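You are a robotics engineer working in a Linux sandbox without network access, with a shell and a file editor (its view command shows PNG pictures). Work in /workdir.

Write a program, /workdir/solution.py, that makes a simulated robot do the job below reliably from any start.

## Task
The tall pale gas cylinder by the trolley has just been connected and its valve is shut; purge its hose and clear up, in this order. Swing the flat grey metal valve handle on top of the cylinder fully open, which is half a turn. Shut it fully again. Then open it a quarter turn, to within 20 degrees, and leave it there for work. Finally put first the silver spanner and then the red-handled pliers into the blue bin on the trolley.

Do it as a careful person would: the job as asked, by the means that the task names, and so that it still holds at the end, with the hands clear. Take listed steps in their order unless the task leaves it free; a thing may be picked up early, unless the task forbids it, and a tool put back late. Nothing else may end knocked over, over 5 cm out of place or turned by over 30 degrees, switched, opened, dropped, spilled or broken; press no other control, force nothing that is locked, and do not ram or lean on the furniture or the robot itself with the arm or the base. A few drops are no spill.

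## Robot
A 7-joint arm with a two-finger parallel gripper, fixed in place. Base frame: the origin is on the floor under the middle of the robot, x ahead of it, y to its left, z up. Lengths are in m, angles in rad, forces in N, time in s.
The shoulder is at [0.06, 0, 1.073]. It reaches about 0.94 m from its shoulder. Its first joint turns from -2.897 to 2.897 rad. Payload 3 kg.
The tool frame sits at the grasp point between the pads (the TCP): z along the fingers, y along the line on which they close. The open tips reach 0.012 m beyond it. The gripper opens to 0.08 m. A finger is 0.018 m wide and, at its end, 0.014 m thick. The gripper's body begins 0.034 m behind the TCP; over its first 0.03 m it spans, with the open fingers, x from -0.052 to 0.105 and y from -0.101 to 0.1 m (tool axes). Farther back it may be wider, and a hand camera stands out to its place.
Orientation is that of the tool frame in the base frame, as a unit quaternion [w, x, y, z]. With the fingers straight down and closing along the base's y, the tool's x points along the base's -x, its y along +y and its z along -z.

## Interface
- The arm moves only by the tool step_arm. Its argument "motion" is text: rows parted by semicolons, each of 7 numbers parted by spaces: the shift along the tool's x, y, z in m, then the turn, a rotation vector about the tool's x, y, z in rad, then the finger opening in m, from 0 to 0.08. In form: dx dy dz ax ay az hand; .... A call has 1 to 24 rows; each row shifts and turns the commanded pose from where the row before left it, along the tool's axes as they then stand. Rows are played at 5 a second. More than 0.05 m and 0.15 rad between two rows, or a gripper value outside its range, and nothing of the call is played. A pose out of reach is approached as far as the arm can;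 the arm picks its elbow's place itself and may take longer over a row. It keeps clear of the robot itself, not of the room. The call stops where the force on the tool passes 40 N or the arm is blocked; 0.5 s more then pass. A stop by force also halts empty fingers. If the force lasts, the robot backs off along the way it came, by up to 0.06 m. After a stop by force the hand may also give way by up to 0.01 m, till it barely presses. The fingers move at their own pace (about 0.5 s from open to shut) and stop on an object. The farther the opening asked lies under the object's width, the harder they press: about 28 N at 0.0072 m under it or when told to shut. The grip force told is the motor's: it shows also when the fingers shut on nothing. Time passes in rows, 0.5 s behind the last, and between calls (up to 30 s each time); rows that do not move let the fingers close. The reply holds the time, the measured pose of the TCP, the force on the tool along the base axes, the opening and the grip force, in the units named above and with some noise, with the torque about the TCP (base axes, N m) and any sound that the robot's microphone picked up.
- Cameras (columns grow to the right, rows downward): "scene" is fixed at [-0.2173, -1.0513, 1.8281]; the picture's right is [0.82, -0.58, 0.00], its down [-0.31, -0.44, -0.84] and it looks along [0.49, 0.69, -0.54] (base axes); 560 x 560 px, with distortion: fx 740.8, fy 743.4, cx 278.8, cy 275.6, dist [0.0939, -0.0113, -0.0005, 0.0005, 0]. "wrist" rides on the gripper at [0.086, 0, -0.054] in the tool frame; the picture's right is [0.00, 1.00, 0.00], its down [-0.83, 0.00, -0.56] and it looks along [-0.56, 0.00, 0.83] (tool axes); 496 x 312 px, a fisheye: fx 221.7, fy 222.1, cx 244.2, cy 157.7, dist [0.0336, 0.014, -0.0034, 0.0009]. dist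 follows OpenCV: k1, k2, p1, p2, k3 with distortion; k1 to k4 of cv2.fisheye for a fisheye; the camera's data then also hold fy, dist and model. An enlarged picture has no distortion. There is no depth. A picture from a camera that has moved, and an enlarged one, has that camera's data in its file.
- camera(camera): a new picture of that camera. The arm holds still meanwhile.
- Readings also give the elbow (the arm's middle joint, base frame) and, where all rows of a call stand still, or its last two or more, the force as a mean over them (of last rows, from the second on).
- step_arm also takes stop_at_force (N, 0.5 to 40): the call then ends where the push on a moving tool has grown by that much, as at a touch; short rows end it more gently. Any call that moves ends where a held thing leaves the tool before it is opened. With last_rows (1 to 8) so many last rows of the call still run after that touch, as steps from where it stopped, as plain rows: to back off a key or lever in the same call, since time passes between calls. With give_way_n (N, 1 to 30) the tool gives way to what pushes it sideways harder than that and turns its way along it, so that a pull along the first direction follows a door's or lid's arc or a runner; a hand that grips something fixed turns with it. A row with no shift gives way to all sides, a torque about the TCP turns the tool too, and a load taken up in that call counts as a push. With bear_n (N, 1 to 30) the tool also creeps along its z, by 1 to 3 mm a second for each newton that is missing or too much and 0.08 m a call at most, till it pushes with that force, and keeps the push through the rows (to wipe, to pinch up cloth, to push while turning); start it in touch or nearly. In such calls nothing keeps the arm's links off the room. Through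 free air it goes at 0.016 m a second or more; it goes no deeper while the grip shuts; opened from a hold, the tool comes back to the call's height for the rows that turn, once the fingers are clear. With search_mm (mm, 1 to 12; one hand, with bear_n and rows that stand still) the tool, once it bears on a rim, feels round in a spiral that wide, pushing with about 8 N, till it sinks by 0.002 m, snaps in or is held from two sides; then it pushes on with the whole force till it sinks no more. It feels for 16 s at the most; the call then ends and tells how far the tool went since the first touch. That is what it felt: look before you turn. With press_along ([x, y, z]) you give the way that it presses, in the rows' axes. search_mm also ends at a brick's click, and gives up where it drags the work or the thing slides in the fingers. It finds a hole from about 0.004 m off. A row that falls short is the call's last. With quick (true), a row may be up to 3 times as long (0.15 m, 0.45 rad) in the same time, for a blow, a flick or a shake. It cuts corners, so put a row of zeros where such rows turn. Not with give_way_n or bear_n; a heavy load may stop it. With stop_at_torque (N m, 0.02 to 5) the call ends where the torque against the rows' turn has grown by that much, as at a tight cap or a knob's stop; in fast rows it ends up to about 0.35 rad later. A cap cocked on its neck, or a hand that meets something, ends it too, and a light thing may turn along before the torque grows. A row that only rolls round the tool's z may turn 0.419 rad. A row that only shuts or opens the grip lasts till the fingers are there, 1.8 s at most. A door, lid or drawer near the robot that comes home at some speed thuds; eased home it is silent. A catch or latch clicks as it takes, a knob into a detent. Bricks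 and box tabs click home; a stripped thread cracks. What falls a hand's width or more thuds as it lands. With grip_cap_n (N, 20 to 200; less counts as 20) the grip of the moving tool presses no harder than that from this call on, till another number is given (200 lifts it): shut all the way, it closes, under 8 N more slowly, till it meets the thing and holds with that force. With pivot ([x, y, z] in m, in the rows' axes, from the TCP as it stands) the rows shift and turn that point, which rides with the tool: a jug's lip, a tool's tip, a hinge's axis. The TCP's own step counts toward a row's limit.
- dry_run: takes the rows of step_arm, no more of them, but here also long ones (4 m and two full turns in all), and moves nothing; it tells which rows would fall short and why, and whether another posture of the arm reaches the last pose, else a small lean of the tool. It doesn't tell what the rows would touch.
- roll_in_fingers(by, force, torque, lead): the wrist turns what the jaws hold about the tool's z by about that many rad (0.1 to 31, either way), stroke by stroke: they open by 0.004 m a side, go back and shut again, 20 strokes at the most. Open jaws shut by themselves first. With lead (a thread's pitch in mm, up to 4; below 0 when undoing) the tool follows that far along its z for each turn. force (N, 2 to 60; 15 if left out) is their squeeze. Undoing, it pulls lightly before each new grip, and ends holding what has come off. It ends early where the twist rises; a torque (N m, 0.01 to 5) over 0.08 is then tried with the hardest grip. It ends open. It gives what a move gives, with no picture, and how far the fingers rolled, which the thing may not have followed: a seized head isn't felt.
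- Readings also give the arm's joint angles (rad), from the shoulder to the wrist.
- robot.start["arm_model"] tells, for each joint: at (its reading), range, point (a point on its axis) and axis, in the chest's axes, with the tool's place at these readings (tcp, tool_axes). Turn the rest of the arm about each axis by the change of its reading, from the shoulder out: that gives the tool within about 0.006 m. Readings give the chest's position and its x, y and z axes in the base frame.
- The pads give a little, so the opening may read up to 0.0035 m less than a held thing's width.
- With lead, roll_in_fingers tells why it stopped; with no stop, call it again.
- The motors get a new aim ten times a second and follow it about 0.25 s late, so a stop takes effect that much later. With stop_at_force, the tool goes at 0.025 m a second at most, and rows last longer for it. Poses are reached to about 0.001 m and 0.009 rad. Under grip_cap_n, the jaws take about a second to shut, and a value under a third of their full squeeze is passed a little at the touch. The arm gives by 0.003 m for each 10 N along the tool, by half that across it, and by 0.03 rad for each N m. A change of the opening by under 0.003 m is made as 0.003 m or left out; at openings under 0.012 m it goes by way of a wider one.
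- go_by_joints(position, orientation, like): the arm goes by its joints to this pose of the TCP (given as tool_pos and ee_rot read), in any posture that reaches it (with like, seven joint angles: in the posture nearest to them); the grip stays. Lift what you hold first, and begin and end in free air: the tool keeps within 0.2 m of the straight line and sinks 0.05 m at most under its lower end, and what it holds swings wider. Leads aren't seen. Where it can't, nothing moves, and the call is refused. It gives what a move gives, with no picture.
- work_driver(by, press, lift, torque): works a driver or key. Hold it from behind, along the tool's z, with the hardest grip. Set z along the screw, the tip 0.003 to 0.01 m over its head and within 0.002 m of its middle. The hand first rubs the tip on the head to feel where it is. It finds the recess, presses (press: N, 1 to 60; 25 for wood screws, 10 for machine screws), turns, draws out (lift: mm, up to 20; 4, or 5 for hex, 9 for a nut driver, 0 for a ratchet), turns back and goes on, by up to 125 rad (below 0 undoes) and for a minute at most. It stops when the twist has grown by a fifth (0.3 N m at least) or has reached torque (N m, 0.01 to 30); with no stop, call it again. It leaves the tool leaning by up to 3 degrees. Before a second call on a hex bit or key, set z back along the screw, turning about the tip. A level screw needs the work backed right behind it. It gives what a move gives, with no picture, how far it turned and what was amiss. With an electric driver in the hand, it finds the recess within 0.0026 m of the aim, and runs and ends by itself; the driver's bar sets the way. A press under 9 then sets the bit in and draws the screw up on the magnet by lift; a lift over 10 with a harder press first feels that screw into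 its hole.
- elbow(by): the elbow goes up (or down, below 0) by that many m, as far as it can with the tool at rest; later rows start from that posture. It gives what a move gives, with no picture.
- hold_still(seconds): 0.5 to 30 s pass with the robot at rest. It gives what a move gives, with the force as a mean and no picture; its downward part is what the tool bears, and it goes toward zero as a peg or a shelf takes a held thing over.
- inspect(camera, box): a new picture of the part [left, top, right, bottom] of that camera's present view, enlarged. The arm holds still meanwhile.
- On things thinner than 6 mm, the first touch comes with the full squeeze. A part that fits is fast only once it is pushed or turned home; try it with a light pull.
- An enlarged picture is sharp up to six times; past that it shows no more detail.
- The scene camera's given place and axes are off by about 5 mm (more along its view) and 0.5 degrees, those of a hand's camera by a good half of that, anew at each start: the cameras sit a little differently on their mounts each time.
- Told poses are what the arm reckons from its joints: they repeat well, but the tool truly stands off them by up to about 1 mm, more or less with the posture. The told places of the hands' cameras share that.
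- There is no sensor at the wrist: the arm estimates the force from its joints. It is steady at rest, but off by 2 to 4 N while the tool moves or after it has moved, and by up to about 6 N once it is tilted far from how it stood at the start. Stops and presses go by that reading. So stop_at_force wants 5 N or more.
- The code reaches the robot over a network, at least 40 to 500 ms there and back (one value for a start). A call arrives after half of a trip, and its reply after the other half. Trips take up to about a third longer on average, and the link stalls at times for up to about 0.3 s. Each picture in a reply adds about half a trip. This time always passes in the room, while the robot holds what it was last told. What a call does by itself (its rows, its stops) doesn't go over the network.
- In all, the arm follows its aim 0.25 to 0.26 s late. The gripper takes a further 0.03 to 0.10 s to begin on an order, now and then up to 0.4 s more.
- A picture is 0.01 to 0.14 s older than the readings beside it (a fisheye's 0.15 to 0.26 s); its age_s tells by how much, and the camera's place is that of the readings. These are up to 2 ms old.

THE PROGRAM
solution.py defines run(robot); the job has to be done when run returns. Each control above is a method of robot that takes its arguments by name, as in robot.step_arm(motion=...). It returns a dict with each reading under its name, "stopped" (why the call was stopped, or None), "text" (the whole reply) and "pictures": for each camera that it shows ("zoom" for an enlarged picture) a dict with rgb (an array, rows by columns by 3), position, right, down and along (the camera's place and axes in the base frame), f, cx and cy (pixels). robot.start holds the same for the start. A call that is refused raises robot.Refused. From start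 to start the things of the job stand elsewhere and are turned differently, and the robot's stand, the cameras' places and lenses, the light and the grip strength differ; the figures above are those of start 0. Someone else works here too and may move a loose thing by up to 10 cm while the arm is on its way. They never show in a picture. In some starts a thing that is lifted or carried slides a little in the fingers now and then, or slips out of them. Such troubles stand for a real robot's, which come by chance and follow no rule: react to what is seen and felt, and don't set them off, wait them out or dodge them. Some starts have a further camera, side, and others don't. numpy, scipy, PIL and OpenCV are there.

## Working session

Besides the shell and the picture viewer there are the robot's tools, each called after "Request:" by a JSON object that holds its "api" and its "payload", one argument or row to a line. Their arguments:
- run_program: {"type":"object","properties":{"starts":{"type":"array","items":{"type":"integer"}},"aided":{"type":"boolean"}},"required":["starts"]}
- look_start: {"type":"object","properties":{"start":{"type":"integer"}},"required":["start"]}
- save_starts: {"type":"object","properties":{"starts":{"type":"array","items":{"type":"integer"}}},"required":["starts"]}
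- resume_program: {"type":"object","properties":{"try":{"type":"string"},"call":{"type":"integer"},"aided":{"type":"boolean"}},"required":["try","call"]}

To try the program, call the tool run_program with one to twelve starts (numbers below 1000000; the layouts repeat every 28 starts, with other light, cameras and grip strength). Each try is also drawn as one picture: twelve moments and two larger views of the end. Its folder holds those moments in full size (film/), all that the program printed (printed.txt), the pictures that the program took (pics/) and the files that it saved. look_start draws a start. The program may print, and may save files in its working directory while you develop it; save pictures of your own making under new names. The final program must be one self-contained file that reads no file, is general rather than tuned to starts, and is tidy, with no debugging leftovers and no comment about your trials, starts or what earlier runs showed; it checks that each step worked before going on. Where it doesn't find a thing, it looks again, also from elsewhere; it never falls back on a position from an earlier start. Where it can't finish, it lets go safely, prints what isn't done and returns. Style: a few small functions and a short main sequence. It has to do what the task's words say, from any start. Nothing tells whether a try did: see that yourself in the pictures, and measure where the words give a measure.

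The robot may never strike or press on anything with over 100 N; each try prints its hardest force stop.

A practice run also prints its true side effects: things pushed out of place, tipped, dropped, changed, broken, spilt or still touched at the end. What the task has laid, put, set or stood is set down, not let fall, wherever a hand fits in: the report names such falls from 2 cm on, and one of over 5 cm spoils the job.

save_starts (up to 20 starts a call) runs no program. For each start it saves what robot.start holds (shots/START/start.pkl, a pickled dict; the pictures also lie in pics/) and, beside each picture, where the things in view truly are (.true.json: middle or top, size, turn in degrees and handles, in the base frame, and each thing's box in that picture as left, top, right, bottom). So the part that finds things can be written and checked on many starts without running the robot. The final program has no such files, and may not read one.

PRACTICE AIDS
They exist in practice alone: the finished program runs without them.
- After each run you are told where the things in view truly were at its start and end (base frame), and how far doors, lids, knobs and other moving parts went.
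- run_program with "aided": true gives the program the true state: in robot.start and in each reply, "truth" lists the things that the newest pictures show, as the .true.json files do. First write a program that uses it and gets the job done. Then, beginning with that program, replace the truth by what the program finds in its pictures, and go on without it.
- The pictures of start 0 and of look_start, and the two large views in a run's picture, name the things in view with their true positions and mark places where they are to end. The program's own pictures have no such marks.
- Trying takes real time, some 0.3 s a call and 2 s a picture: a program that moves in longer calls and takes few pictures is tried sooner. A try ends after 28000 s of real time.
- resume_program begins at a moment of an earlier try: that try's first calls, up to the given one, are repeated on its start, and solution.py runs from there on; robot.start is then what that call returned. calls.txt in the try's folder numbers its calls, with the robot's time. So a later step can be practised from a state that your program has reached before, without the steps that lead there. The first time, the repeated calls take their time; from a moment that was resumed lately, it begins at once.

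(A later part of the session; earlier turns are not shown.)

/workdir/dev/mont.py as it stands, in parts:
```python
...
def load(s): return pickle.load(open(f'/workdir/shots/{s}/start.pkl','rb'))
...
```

View /workdir/start0/pics/000_scene.png

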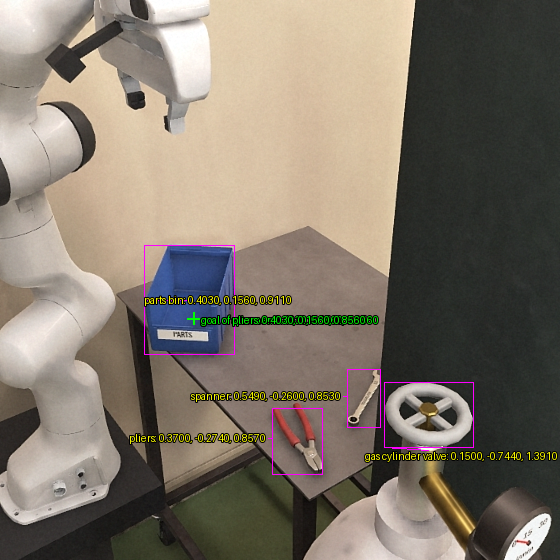

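```bash
cd /workdir && ls runs/017_start3 runs/017_start3/film; cat runs/017_start3/log.txt | head -120; cat dev/mont.py dev/cam.py
```

```text
runs/017_start3:
calls.txt
film
film.png
log.pkl
log.txt
pics
printed.txt
solution.py

runs/017_start3/film:
00_0s.png
01_26s.png
02_62s.png
03_87s.png
04_111s.png
05_143s.png
06_204s.png
07_261s.png
08_328s.png
09_408s.png
10_563s.png
11_631s.png
fit_bin #2 0.94 [0.079 0.691 0.911] y63 true [0.083, 0.692, 0.911] y62.0 t0 [0.849, 0.974]
fit_wheel 0.58 [0.792 0.1   1.388]
fit_wheel 0.67 [0.79  0.099 1.394]
fit_wheel 0.64 [0.789 0.099 1.396]
fit_spokes 0.61
fit_spokes 0.75
stroke #24 29 28.2 28.2
fit_spokes 0.75
stroke #30 29 29.3 57.5
fit_spokes 0.73
stroke #36 29 28.8 86.3
fit_spokes 0.74
stroke #42 29 28.9 115.2
fit_spokes 0.74
stroke #48 29 28.9 144.1
fit_spokes 0.72
stroke #54 30 29.1 173.3
fit_spokes 0.73
stroke #60 9 5.8 179.1
fit_spokes 0.74
stroke #66 6 0.0 179.1
fit_spokes 0.74
stroke #72 -29 -28.7 150.4
fit_spokes 0.74
stroke #78 -29 -28.6 121.8
fit_spokes 0.69
stroke #84 -29 -28.1 93.7
fit_spokes 0.72
stroke #90 -29 -28.7 65.0
fit_spokes 0.74
stroke #96 -29 -29.3 35.7
fit_spokes 0.71
stroke #102 -30 -29.0 6.7
fit_spokes 0.75
stroke #108 -9 -7.6 -0.9
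fit_spokes 0.74
stroke #114 -6 0.0 -0.9
fit_spokes 0.74
stroke #120 23 22.2 21.3
fit_spokes 0.75
stroke #126 23 22.5 43.8
fit_spokes 0.74
stroke #132 23 22.5 66.3
fit_spokes 0.73
stroke #138 24 22.8 89.1
purge_hose ! #141
fit_bin #144 0.95 [0.078 0.693 0.911] y62 true [0.083, 0.692, 0.911] y62.0 t0 [0.849, 0.974]
find_clutter [array([0.288, 0.628, 0.883])]
fit_tool #144 spanner 0.60 [0.307 0.464 0.853] y173 true [0.306, 0.463, 0.853] y173.0 t1 [0.847, 0.858]
fit_tool #146 spanner 0.62 [0.305 0.465 0.853] y173 true [0.306, 0.463, 0.853] y173.0 t1 [0.847, 0.858]
fit_tool #146 pliers 0.59 [0.039 0.321 0.857] y51 true [0.045, 0.319, 0.857] y50.0 t1 [0.847, 0.866]
fit_tool #148 pliers 0.69 [0.038 0.321 0.857] y51 true [0.045, 0.319, 0.857] y50.0 t1 [0.847, 0.866]
fit_tool #155 spanner 0.55 [0.304 0.463 0.853] y173 true [0.306, 0.463, 0.853] y173.0 t1 [0.847, 0.858]
fit_tool #158 spanner 0.46 [0.32  0.462 0.853] y173 true [0.306, 0.463, 0.853] y173.0 t1 [0.847, 0.858]
inhand #165 w0.0122 z1.039 tilt 1 rel [ 0.014 -0.001  0.008] foot [1.025, 1.036]
pick_up ! #166 spanner (0.000 -1 0) True w0.0122
stop! 172 stopped in row 11: the held thing left the tool; the commanded pose is [-0.1046, 0.4684, 0.8746] [0.6, 0.0, 1.5]
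inhand #173 w0.0000 z0.875 tilt 1 rel [ 0.013 -0.     0.022] foot [0.847, 0.858]
lay_down ! #174 [-0.105  0.468  0.875] y-135 w0.0000
inhand #175 w0.0000 z0.875 tilt 1 rel [0.013 0.    0.022] foot [0.847, 0.858]
fit_bin #180 0.95 [0.078 0.694 0.911] y62 true [0.083, 0.692, 0.911] y62.0 t0 [0.849, 0.974]
find_clutter [array([0.284, 0.628, 0.883])]
fit_bin #182 0.96 [0.078 0.693 0.911] y62 true [0.083, 0.692, 0.911] y62.0 t0 [0.849, 0.974]
shows_in_bin ! #182 False
fit_tool #182 spanner 0.62 [-0.117  0.455  0.853] y-135 true [-0.114, 0.459, 0.853] y-135.0 t1 [0.847, 0.858]
fit_tool #184 spanner 0.72 [-0.119  0.455  0.853] y-135 true [-0.114, 0.459, 0.853] y-135.0 t1 [0.847, 0.858]
fit_tool #184 pliers 0.59 [0.039 0.322 0.857] y51 true [0.045, 0.319, 0.857] y50.0 t1 [0.847, 0.866]
fit_tool #186 pliers 0.69 [0.038 0.321 0.857] y51 true [0.045, 0.319, 0.857] y50.0 t1 [0.847, 0.866]
fit_tool #193 spanner 0.61 [-0.119  0.453  0.853] y-135 true [-0.114, 0.459, 0.853] y-135.0 t1 [0.847, 0.858]
fit_tool #196 spanner 0.08 [-0.097  0.447  0.853] y-72 true [-0.019, 0.443, 0.853] y-135.0 t1 [0.847, 0.858]
pick_up ! #196 spanner (-0.052 1 20) False w0.0340
fit_bin #200 0.95 [0.078 0.693 0.911] y62 true [0.083, 0.692, 0.911] y62.0 t0 [0.849, 0.974]
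find_clutter [array([0.287, 0.628, 0.883])]
fit_bin #202 0.96 [0.078 0.692 0.911] y62 true [0.083, 0.692, 0.911] y62.0 t0 [0.849, 0.974]
shows_in_bin ! #202 False
fit_tool #202 spanner 0.67 [-0.021  0.44   0.853] y-134 true [-0.019, 0.443, 0.853] y-135.0 t1 [0.847, 0.858]
fit_tool #204 spanner 0.74 [-0.023  0.44   0.853] y-135 true [-0.019, 0.443, 0.853] y-135.0 t1 [0.847, 0.858]
fit_tool #204 pliers 0.59 [0.039 0.321 0.857] y51 true [0.045, 0.319, 0.857] y50.0 t1 [0.847, 0.866]
fit_tool #206 pliers 0.69 [0.038 0.321 0.857] y51 true [0.045, 0.319, 0.857] y50.0 t1 [0.847, 0.866]
fit_tool #213 spanner 0.56 [-0.024  0.436  0.853] y-135 true [-0.019, 0.443, 0.853] y-135.0 t1 [0.847, 0.858]
fit_tool #216 spanner 0.50 [-0.024  0.438  0.853] y-135 true [-0.019, 0.443, 0.853] y-135.0 t1 [0.847, 0.858]
inhand #223 w0.0117 z1.039 tilt 1 rel [-0.042 -0.     0.018] foot [1.024, 1.036]
pick_up ! #224 spanner (-0.052 1 12) True w0.0117
fit_bin #229 0.81 [0.021 0.668 0.911] y-27 true [0.083, 0.692, 0.911] y62.0 t0 [0.849, 0.974]
lower_into_bin ! #229 (-1, -0.058) False z1.121 w0.0117
inhand #230 w0.0117 z1.121 tilt 45 rel [-0.041  0.002  0.019] foot [1.018, 1.147]
fit_bin #237 0.96 [0.08  0.694 0.911] y63 true [0.083, 0.692, 0.911] y62.0 t0 [0.849, 0.974]
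lower_into_bin ! #237 (-1, -0.058) False z1.121 w0.0117
inhand #238 w0.0117 z1.121 tilt 47 rel [-0.043 -0.     0.022] foot [1.013, 1.146]
fit_bin #245 0.81 [0.079 0.686 0.911] y62 true [0.083, 0.692, 0.911] y62.0 t0 [0.849, 0.974]
fit_bin #248 0.93 [0.077 0.687 0.911] y62 true [0.083, 0.692, 0.911] y62.0 t0 [0.849, 0.974]
lower_into_bin ! #251 (-1, -0.058) True z0.962 w0.0117
inhand #252 w0.0117 z0.962 tilt 47 rel [-0.042  0.001  0.022] foot [0.855, 0.988]
fit_bin #257 0.92 [0.078 0.693 0.911] y63 true [0.083, 0.692, 0.911] y62.0 t0 [0.849, 0.974]
find_clutter [array([0.287, 0.628, 0.883])]
fit_bin #259 0.94 [0.078 0.693 0.911] y62 true [0.083, 0.692, 0.911] y62.0 t0 [0.849, 0.974]
shows_in_bin ! #259 True
fit_bin #262 0.92 [0.077 0.694 0.911] y62 true [0.083, 0.692, 0.911] y62.0 t0 [0.849, 0.974]
find_clutter [array([0.287, 0.628, 0.883])]
fit_tool #262 pliers 0.59 [0.039 0.322 0.857] y51 true [0.045, 0.319, 0.857] y50.0 t1 [0.847, 0.866]
fit_tool #264 pliers 0.69 [0.038 0.321 0.857] y51 true [0.045, 0.319, 0.857] y50.0 t1 [0.847, 0.866]
fit_tool #271 pliers 0.67 [0.035 0.317 0.857] y51 true [0.045, 0.319, 0.857] y50.0 t1 [0.847, 0.866]
fit_tool #274 pliers 0.50 [0.034 0.315 0.857] y51 true [0.045, 0.319, 0.857] y50.0 t1 [0.847, 0.866]
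stop 277 stopped in row 3: the force on the tool changed by as much as was aske [0.068, 0.3568, 0.8631] [3.0, 0.4, 1.1]
inhand #281 w0.0264 z1.039 tilt 37 rel [-0.027  0.007  0.039] foot [0.952, 1.07]
pick_up ! #282 pliers (0.054 -1 -20) True w0.0264
inhand #289 w0.0233 z0.865 tilt 8 rel [-0.05   0.009  0.017] foot [0.847, 0.885]
lay_down ! #290 [-0.142  0.507  0.864] y135 w0.0233
inhand #291 w0.0233 z0.864 tilt 7 rel [-0.05   0.009  0.016] foot [0.847, 0.885]
fit_bin #296 0.92 [0.079 0.694 0.911] y63 true [0.083, 0.692, 0.911] y62.0 t0 [0.849, 0.974]
find_clutter [array([0.287, 0.628, 0.883])]
fit_bin #298 0.93 [0.078 0.692 0.911] y62 true [0.083, 0.692, 0.911] y62.0 t0 [0.849, 0.974]
shows_in_bin ! #298 False
fit_tool #298 pliers 0.69 [-0.107  0.467  0.857] y135 true [-0.099, 0.477, 0.857] y135.0 t1 [0.847, 0.866]
fit_tool #300 pliers 0.70 [-0.107  0.467  0.857] y136 true [-0.099, 0.477, 0.857] y135.0 t1 [0.847, 0.866]
fit_tool #307 pliers 0.65 [-0.108  0.471  0.857] y136 true [-0.099, 0.477, 0.857] y135.0 t1 [0.847, 0.866]
fit_tool #310 pliers 0.50 [-0.111  0.473  0.857] y136 true [-0.099, 0.477, 0.857] y135.0 t1 [0.847, 0.866]
inhand #317 w0.0544 z1.038 tilt 5 rel [-0.044 -0.01   0.02 ] foot [1.013, 1.043]
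pick_up ! #318 pliers (-0.053 1 12) True w0.0544
fit_bin #323 0.89 [0.082 0.685 0.911] y62 true [0.083, 0.692, 0.911] y62.0 t0 [0.849, 0.974]
import pickle, cv2, numpy as np, json, sys, os
def load(s): return pickle.load(open(f'/workdir/shots/{s}/start.pkl','rb'))
def truth(s):
    T={}
    for c in ('scene','wrist','side'):
        p=f'/workdir/shots/{s}/pics/000_{c}.true.json'
        if os.path.exists(p):
            for t in json.load(open(p))['things']:
                T.setdefault(t['name'],t).setdefault('cams',[]).append(c)
    return T
def montage(ims,cols,labels=None):
    h=max(i.shape[0] for i in ims); w=max(i.shape[1] for i in ims)
    rows=(len(ims)+cols-1)//cols
    M=np.zeros((rows*h,cols*w,3),np.uint8)
    for k,i in enumerate(ims):
        if i.ndim==2: i=np.dstack([i]*3)
        i=np.ascontiguousarray(i).copy()
        if labels: 
            cv2.putText(i,str(labels[k]),(4,18),0,0.6,(0,0,0),3); cv2.putText(i,str(labels[k]),(4,18),0,0.6,(255,255,0),1)
        M[k//cols*h:k//cols*h+i.shape[0],k%cols*w:k%cols*w+i.shape[1]]=i
    return M
def save(n,im): cv2.imwrite(n,im[...,::-1])
if __name__=='__main__':
    for s in range(40):
        d=load(s);T=truth(s)
        print(s,'tool',d['tool_pos'],'chest',d['chest position'],'scene',d['pictures']['scene']['position'], 'side',d['pictures'].get('side',{}).get('position'))
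        for n,t in T.items(): print('    ',n,t['centre'],t.get('size'),t.get('yaw'),t.get('foot_top_z'),t.get('shut_open'),t.get('axis'),t['cams'])
    for a in range(0,28,12):
        ss=list(range(a,min(a+12,36)))
        save(f'dev/scene{a}.png',montage([load(s)['pictures']['scene']['rgb'] for s in ss],4,ss))
import numpy as np, cv2
def project(pic,P):
    P=np.asarray(P,float)-pic['position']
    x,y,z=P@np.asarray(pic['right']),P@np.asarray(pic['down']),P@np.asarray(pic['along'])
    k=pic.get('dist'); m=pic.get('model')
    if m=='fisheye':
        r=np.hypot(x,y)+1e-12; t=np.arctan2(r,z)
        s=t*(1+k[0]*t**2+k[1]*t**4+k[2]*t**6+k[3]*t**8)/r
        u,v=x*s,y*s
    else:
        z=np.where(z>1e-3,z,1e-3); u,v=x/z,y/z
        if k is not None:
            r2=np.minimum(u*u+v*v,6); s=1+k[0]*r2+k[1]*r2**2+k[4]*r2**3
            u,v=u*s+2*k[2]*u*v+k[3]*(r2+2*u*u),v*s+k[2]*(r2+2*v*v)+2*k[3]*u*v
    return np.stack([pic['cx']+pic['f']*u,pic['cy']+pic.get('fy',pic['f'])*v],-1)
def ray(pic,px):
    px=np.asarray(px,float).reshape(-1,1,2)
    K=np.array([[pic['f'],0,pic['cx']],[0,pic.get('fy',pic['f']),pic['cy']],[0,0,1]])
    if pic.get('model')=='fisheye': n=cv2.fisheye.undistortPoints(px,K,np.asarray(pic['dist'],float))
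    else: n=cv2.undistortPoints(px,K,np.asarray(pic.get('dist',np.zeros(5)),float))
    n=n.reshape(-1,2)
    d=n[:,:1]*np.asarray(pic['right'])+n[:,1:]*np.asarray(pic['down'])+np.asarray(pic['along'])
    return d/np.linalg.norm(d,axis=1,keepdims=True)
def Rz(a): return np.array([[np.cos(a),-np.sin(a),0],[np.sin(a),np.cos(a),0],[0,0,1]])
def room(s):
    from mont import truth
    s=s%28
    yaw=0 if s in (0,1,6,22,24,27) else 90 if s in (3,4,25) else 45
    v=np.array(truth(s)['gas cylinder valve']['centre']); v[2]=0
    return Rz(np.radians(yaw)),v
def inroom(pic,s):
    R,v=room(s); p=dict(pic)
    p['position']=R.T@(np.asarray(pic['position'])-v)
    for k in ('right','down','along'): p[k]=R.T@np.asarray(pic[k])
    return p
def ortho(pic,x0,x1,y0,y1,z,res):
    X,Y=np.meshgrid(np.arange(x0,x1,res),np.arange(y1,y0,-res))
    uv=project(pic,np.stack([X,Y,np.full_like(X,z)],-1)).astype(np.float32)
    return cv2.remap(pic['rgb'],uv[...,0],uv[...,1],cv2.INTER_LINEAR)
def tri(obs):
    A=np.zeros((3,3));b=np.zeros(3)
    for pic,px in obs:
        d=ray(pic,px)[0];M=np.eye(3)-np.outer(d,d);A+=M;b+=M@pic['position']
    return np.linalg.solve(A,b)
def onz(pic,px,z):
    d=ray(pic,px); return pic['position']+d*((z-pic['position'][2])/d[:,2:])
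```

```bash
cd /workdir && cat > dev/q1.py <<'E'
import pickle,sys,numpy as np
run=sys.argv[1]; a,b=map(int,sys.argv[2:4])
for n,k,r in pickle.load(open(f'/workdir/runs/{run}/log.pkl','rb')):
    if a<=n<=b and 'tool_pos' in r: print(n,k,r['t'],r['tool_pos'],r['wrist_force'],r['grip_width'],r['grasp_force'],(r.get('stopped') or '')[:150])
E
python dev/q1.py 017_start3 157 175; echo; python dev/q1.py 017_start3 215 225; echo;  python dev/q1.py 017_start3 273 282; echo; python dev/q1.py 017_start3 309 335; grep -h "stop!" runs/01[5-7]*/log.txt | cut -c1-170
```

```text
157 hold_still 261.7 [0.304, 0.464, 0.913] [0.8, -0.9, 1.0] 0.0348 0.1 
159 step_arm 264.7 [0.3199, 0.4617, 0.8958] [0.5, -0.9, 2.6] 0.0348 0.1 
160 step_arm 270.1 [0.3199, 0.4619, 0.8629] [1.6, -1.4, 1.6] 0.0348 0.0 
161 step_arm 271.1 [0.3199, 0.462, 0.8606] [1.5, -0.6, 2.1] 0.0348 0.1 
162 step_arm 272.0 [0.3198, 0.4618, 0.8616] [1.6, -1.1, 2.7] 0.0348 0.0 
163 step_arm 273.8 [0.3198, 0.4619, 0.8616] [1.6, -0.9, 2.6] 0.0122 40.9 
164 step_arm 276.8 [0.3199, 0.4611, 1.0393] [1.7, -0.9, -0.2] 0.0122 41.2 
166 step_arm 278.7 [0.3199, 0.4612, 1.0394] [1.6, -0.7, -0.3] 0.0122 40.8 
167 go_by_joints 286.6 [0.0648, 0.5429, 1.1183] [1.0, 0.1, 0.4] 0.0122 41.0 
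168 go_by_joints 288.6 [0.0638, 0.5435, 1.1188] [1.4, -0.7, 1.1] 0.0122 41.2 
169 go_by_joints 290.5 [-0.1053, 0.4684, 1.0522] [1.5, 0.1, 1.2] 0.0122 41.0 
170 step_arm 295.9 [-0.1047, 0.4685, 0.9343] [1.4, -1.1, 0.2] 0.0122 40.9 
171 step_arm 298.3 [-0.1045, 0.4683, 0.8901] [0.7, -0.5, 0.6] 0.0122 41.4 
172 step_arm 300.8 [-0.1046, 0.4684, 0.8746] [0.6, 0.0, 1.5] 0.0 31.7 stopped in row 11: the held thing left the tool; the commanded pose is now the measured one
174 step_arm 302.7 [-0.1046, 0.4683, 0.8747] [0.7, 0.0, 1.6] 0.0 31.8 

215 hold_still 388.4 [0.0129, 0.4736, 0.9147] [0.4, -0.3, 1.8] 0.034 0.0 
217 step_arm 391.2 [0.0133, 0.4747, 0.898] [2.5, 0.0, 1.5] 0.034 0.0 
218 step_arm 396.7 [0.0128, 0.4739, 0.864] [1.8, -0.4, 1.1] 0.034 0.0 
219 step_arm 397.7 [0.0129, 0.4738, 0.8621] [1.1, -1.3, 3.6] 0.0342 0.9 
220 step_arm 398.7 [0.0129, 0.4738, 0.8621] [1.1, -0.5, 1.2] 0.034 0.0 
221 step_arm 400.6 [0.0129, 0.4738, 0.8622] [1.4, -0.4, 1.0] 0.0117 41.3 
222 step_arm 403.6 [0.0131, 0.4732, 1.0394] [1.6, 0.3, -0.9] 0.0117 41.5 
224 step_arm 405.4 [0.0131, 0.4735, 1.0393] [1.4, 0.3, -1.0] 0.0117 40.4 
225 go_by_joints 406.7 [0.0637, 0.5438, 1.1192] [1.5, -0.1, -0.4] 0.0117 41.1 

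273 hold_still 492.0 [0.0697, 0.3599, 0.9129] [1.4, -0.9, 1.6] 0.0457 0.1 
275 step_arm 494.8 [0.0678, 0.3564, 0.8997] [1.4, -1.1, 0.7] 0.0457 0.1 
276 step_arm 500.3 [0.0682, 0.3567, 0.8639] [2.4, 0.3, 0.7] 0.0457 0.0 
277 step_arm 501.7 [0.068, 0.3568, 0.8631] [3.0, 0.4, 1.1] 0.0457 0.0 stopped in row 3: the force on the tool changed by as much as was asked; the commanded pose now lies on the row's line, as far along as the tool got
278 step_arm 502.5 [0.068, 0.3565, 0.8645] [2.6, 0.3, 1.0] 0.0457 0.1 
279 step_arm 504.8 [0.0681, 0.3567, 0.8646] [1.5, -0.5, 1.2] 0.027 41.0 
280 step_arm 507.8 [0.0678, 0.3564, 1.0388] [1.3, -0.8, -1.8] 0.0264 37.7 
282 step_arm 509.6 [0.0677, 0.3566, 1.0391] [1.2, -1.0, -1.8] 0.0264 38.3 

309 hold_still 575.8 [-0.0701, 0.4349, 0.9129] [2.5, -1.5, 2.8] 0.0763 0.1 
311 step_arm 578.5 [-0.0722, 0.4363, 0.8991] [3.5, -0.7, 1.7] 0.0763 0.0 
312 step_arm 583.9 [-0.0725, 0.4361, 0.8646] [1.5, -1.0, 0.9] 0.0763 0.1 
313 step_arm 585.1 [-0.0725, 0.4364, 0.8621] [3.0, -2.1, 5.4] 0.0762 0.0 
314 step_arm 586.0 [-0.0724, 0.4363, 0.8621] [2.3, -0.8, 0.8] 0.0763 0.1 
315 step_arm 587.8 [-0.0722, 0.4364, 0.8621] [2.2, -0.9, 1.6] 0.0546 41.1 
316 step_arm 590.9 [-0.072, 0.4358, 1.0384] [2.3, -0.8, -0.9] 0.0544 41.0 
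318 step_arm 592.7 [-0.072, 0.4359, 1.0387] [2.3, -0.8, -1.2] 0.0544 40.9 
319 go_by_joints 594.6 [0.0635, 0.5436, 1.1192] [1.8, -0.3, -1.6] 0.0544 40.8 
320 go_by_joints 597.8 [0.0632, 0.5443, 1.1192] [1.6, 0.1, -1.2] 0.0544 40.6 
321 go_by_joints 599.4 [0.076, 0.7592, 1.1214] [1.6, -0.3, -1.5] 0.0544 41.1 
322 hold_still 600.5 [0.0764, 0.7592, 1.1218] [1.3, 0.0, -1.2] 0.0544 40.6 
324 step_arm 605.2 [0.0782, 0.7514, 1.0311] [1.6, -0.3, -1.7] 0.0544 41.1 
325 hold_still 606.3 [0.0782, 0.7515, 1.0304] [1.3, -0.3, -2.0] 0.0544 40.8 
327 step_arm 612.0 [0.0719, 0.7398, 0.9969] [1.8, 0.9, -0.7] 0.0544 41.0 
328 step_arm 617.4 [0.0662, 0.7286, 0.963] [2.2, 0.7, -0.8] 0.0544 40.5 
329 step_arm 618.3 [0.0653, 0.7275, 0.9624] [2.1, 0.0, -0.6] 0.0544 40.9 
331 step_arm 620.3 [0.0655, 0.7277, 0.9619] [2.3, 0.4, 1.8] 0.0683 0.0 
332 step_arm 622.1 [0.0667, 0.7275, 1.0383] [1.6, -0.3, 1.0] 0.0683 0.1 
333 go_by_joints 626.0 [0.0989, 0.2758, 1.5299] [2.5, -0.3, 1.3] 0.0683 0.0 
334 hold_still 627.1 [0.0989, 0.276, 1.5298] [2.4, -0.1, 1.3] 0.0683 0.1 
stop! 146 stopped in row 1: the force on the tool passed its limit at 40 N (the  [0.6366, -0.4939, 1.3854] [-0.5, 0.9, 2.2]
stop! 172 stopped in row 11: the held thing left the tool; the commanded pose is [-0.1046, 0.4684, 0.8746] [0.6, 0.0, 1.5]
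stop! 69 stopped in row 3: the force on the tool passed its limit at 40 N (the  [0.8877, 0.2486, 1.3953] [1.2, 1.1, 1.2]
stop! 175 stopped in row 1: the force on the tool passed its limit at 40 N (the  [0.398, 0.4736, 0.8621] [1.7, 0.0, 0.0]
stop! 212 stopped in row 9: the held thing left the tool; the commanded pose is  [0.3525, -0.3908, 0.9852] [-1.4, -0.7, -0.5]
stop! 274 stopped in row 12: the held thing left the tool; the commanded pose is [0.3582, -0.357, 1.0392] [-0.5, -0.9, -0.1]
```

```bash
cd /workdir && cat > dev/q1.py <<'E'
import pickle,sys,numpy as np
run=sys.argv[1]; a,b=map(int,sys.argv[2:4])
for n,k,r in pickle.load(open(f'/workdir/runs/{run}/log.pkl','rb')):
    if a<=n<=b and 'tool_pos' in r: print(n,k[:4],r['t'],r['tool_pos'],r['wrist_force'],r['wrist_torque'],r['grip_width'],r['grasp_force'],(r.get('stopped') or '')[:250])
E
python dev/q1.py 017_start3 43 72; grep -l "stop! 69" runs/01[5-7]*/log.txt; grep -l "stop! 146" runs/01[5-7]*/log.txt; python - <<'E'
import pickle,glob
for f in sorted(glob.glob('/workdir/runs/*/log.pkl')):
    for n,k,r in pickle.load(open(f,'rb')):
        s=r.get('stopped')
        if s and '40 N' in s: print(f.split('/')[-2],n,k,s[:140],r['tool_pos'])
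E
```

```text
43 step 69.8 [0.7907, 0.1027, 1.3936] [-1.4, 0.1, 0.2] [0.3, -0.13, -0.07] 0.0801 0.0 
44 step 71.6 [0.7906, 0.1016, 1.3937] [-4.4, -2.0, 0.7] [0.45, -0.2, -0.01] 0.0717 41.2 
45 step 74.4 [0.7909, 0.1002, 1.3936] [-7.3, -7.9, 0.3] [0.53, 0.44, -0.27] 0.0717 40.9 
46 step 76.7 [0.7914, 0.1008, 1.3935] [0.0, -0.5, 0.5] [0.31, 0.14, 0.0] 0.0801 0.1 
47 hold 77.8 [0.7914, 0.1008, 1.3936] [0.1, -0.4, 0.6] [0.31, 0.14, 0.01] 0.0801 0.0 
49 step 80.1 [0.7916, 0.1042, 1.3952] [-0.8, -0.6, 0.0] [0.4, -0.08, -0.15] 0.0801 0.1 
50 step 82.0 [0.7912, 0.1015, 1.3952] [-3.5, -3.8, 0.1] [0.56, -0.37, 0.02] 0.0706 41.2 
51 step 84.8 [0.7912, 0.1005, 1.3954] [2.1, -1.8, 1.1] [0.2, -0.12, -0.29] 0.0706 41.0 
52 step 87.0 [0.7912, 0.1004, 1.3954] [-1.3, 1.4, 0.4] [0.12, -0.01, -0.22] 0.0801 0.1 
53 hold 88.2 [0.7912, 0.1004, 1.3954] [-1.3, 1.3, 0.5] [0.14, -0.01, -0.18] 0.0801 0.1 
55 step 89.9 [0.7903, 0.1006, 1.3937] [-1.4, -0.3, -0.3] [0.31, 0.02, -0.16] 0.0801 0.0 
56 step 91.7 [0.7899, 0.101, 1.3941] [-4.6, 0.9, 0.2] [0.31, -0.12, -0.37] 0.0711 40.9 
57 step 93.0 [0.79, 0.1006, 1.3941] [-2.6, 2.8, 0.7] [0.56, 0.31, -0.76] 0.0712 41.1 
58 step 95.2 [0.79, 0.1007, 1.3941] [-0.3, 0.0, 0.8] [0.32, 0.15, -0.11] 0.0801 0.1 
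59 hold 96.4 [0.79, 0.1007, 1.3941] [-0.4, -0.1, 0.8] [0.32, 0.15, -0.09] 0.0801 0.1 
61 step 97.8 [0.7927, 0.0982, 1.3935] [-1.1, 0.7, 0.4] [0.31, 0.13, -0.27] 0.0801 0.0 
62 step 99.6 [0.7917, 0.1009, 1.3944] [-2.5, 3.9, -0.3] [0.32, -0.12, 0.05] 0.0706 41.4 
63 step 100.6 [0.7916, 0.1009, 1.3944] [1.6, 2.7, 0.3] [0.27, -0.08, -1.93] 0.0706 40.9 
64 step 102.3 [0.7908, 0.1007, 1.3944] [-0.1, -0.4, 1.2] [0.37, 0.04, -0.13] 0.0801 0.0 
65 hold 103.4 [0.7908, 0.1007, 1.3945] [0.0, -0.5, 1.2] [0.4, 0.03, -0.12] 0.0801 0.1 
67 step 105.0 [0.7913, 0.1029, 1.3941] [0.3, -0.2, 1.0] [0.39, 0.07, -0.14] 0.0801 0.0 
68 step 106.8 [0.7914, 0.1004, 1.3947] [1.9, -4.6, 0.6] [0.22, 0.17, -0.09] 0.0717 40.7 
69 step 109.6 [0.7913, 0.1014, 1.3949] [0.8, -1.8, 0.3] [0.35, -0.14, 0.1] 0.0717 40.2 
70 step 111.4 [0.7908, 0.1019, 1.3948] [-2.1, 0.3, -0.1] [0.37, -0.24, -0.23] 0.0801 0.1 
71 hold 112.6 [0.7908, 0.1019, 1.3948] [-2.1, 0.3, 0.0] [0.38, -0.21, -0.24] 0.0801 0.1 
runs/017_start4/log.txt
runs/017_start10/log.txt
017_start10 146 step_arm stopped in row 1: the force on the tool passed its limit at 40 N (the readings are from after the stop); the commanded pose is now the measu [0.6366, -0.4939, 1.3854]
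017_start4 69 step_arm stopped in row 3: the force on the tool passed its limit at 40 N (the readings are from after the stop); the commanded pose is now the measu [0.8877, 0.2486, 1.3953]
017_start4 175 step_arm stopped in row 1: the force on the tool passed its limit at 40 N (the readings are from after the stop); the commanded pose is now the measu [0.398, 0.4736, 0.8621]
```

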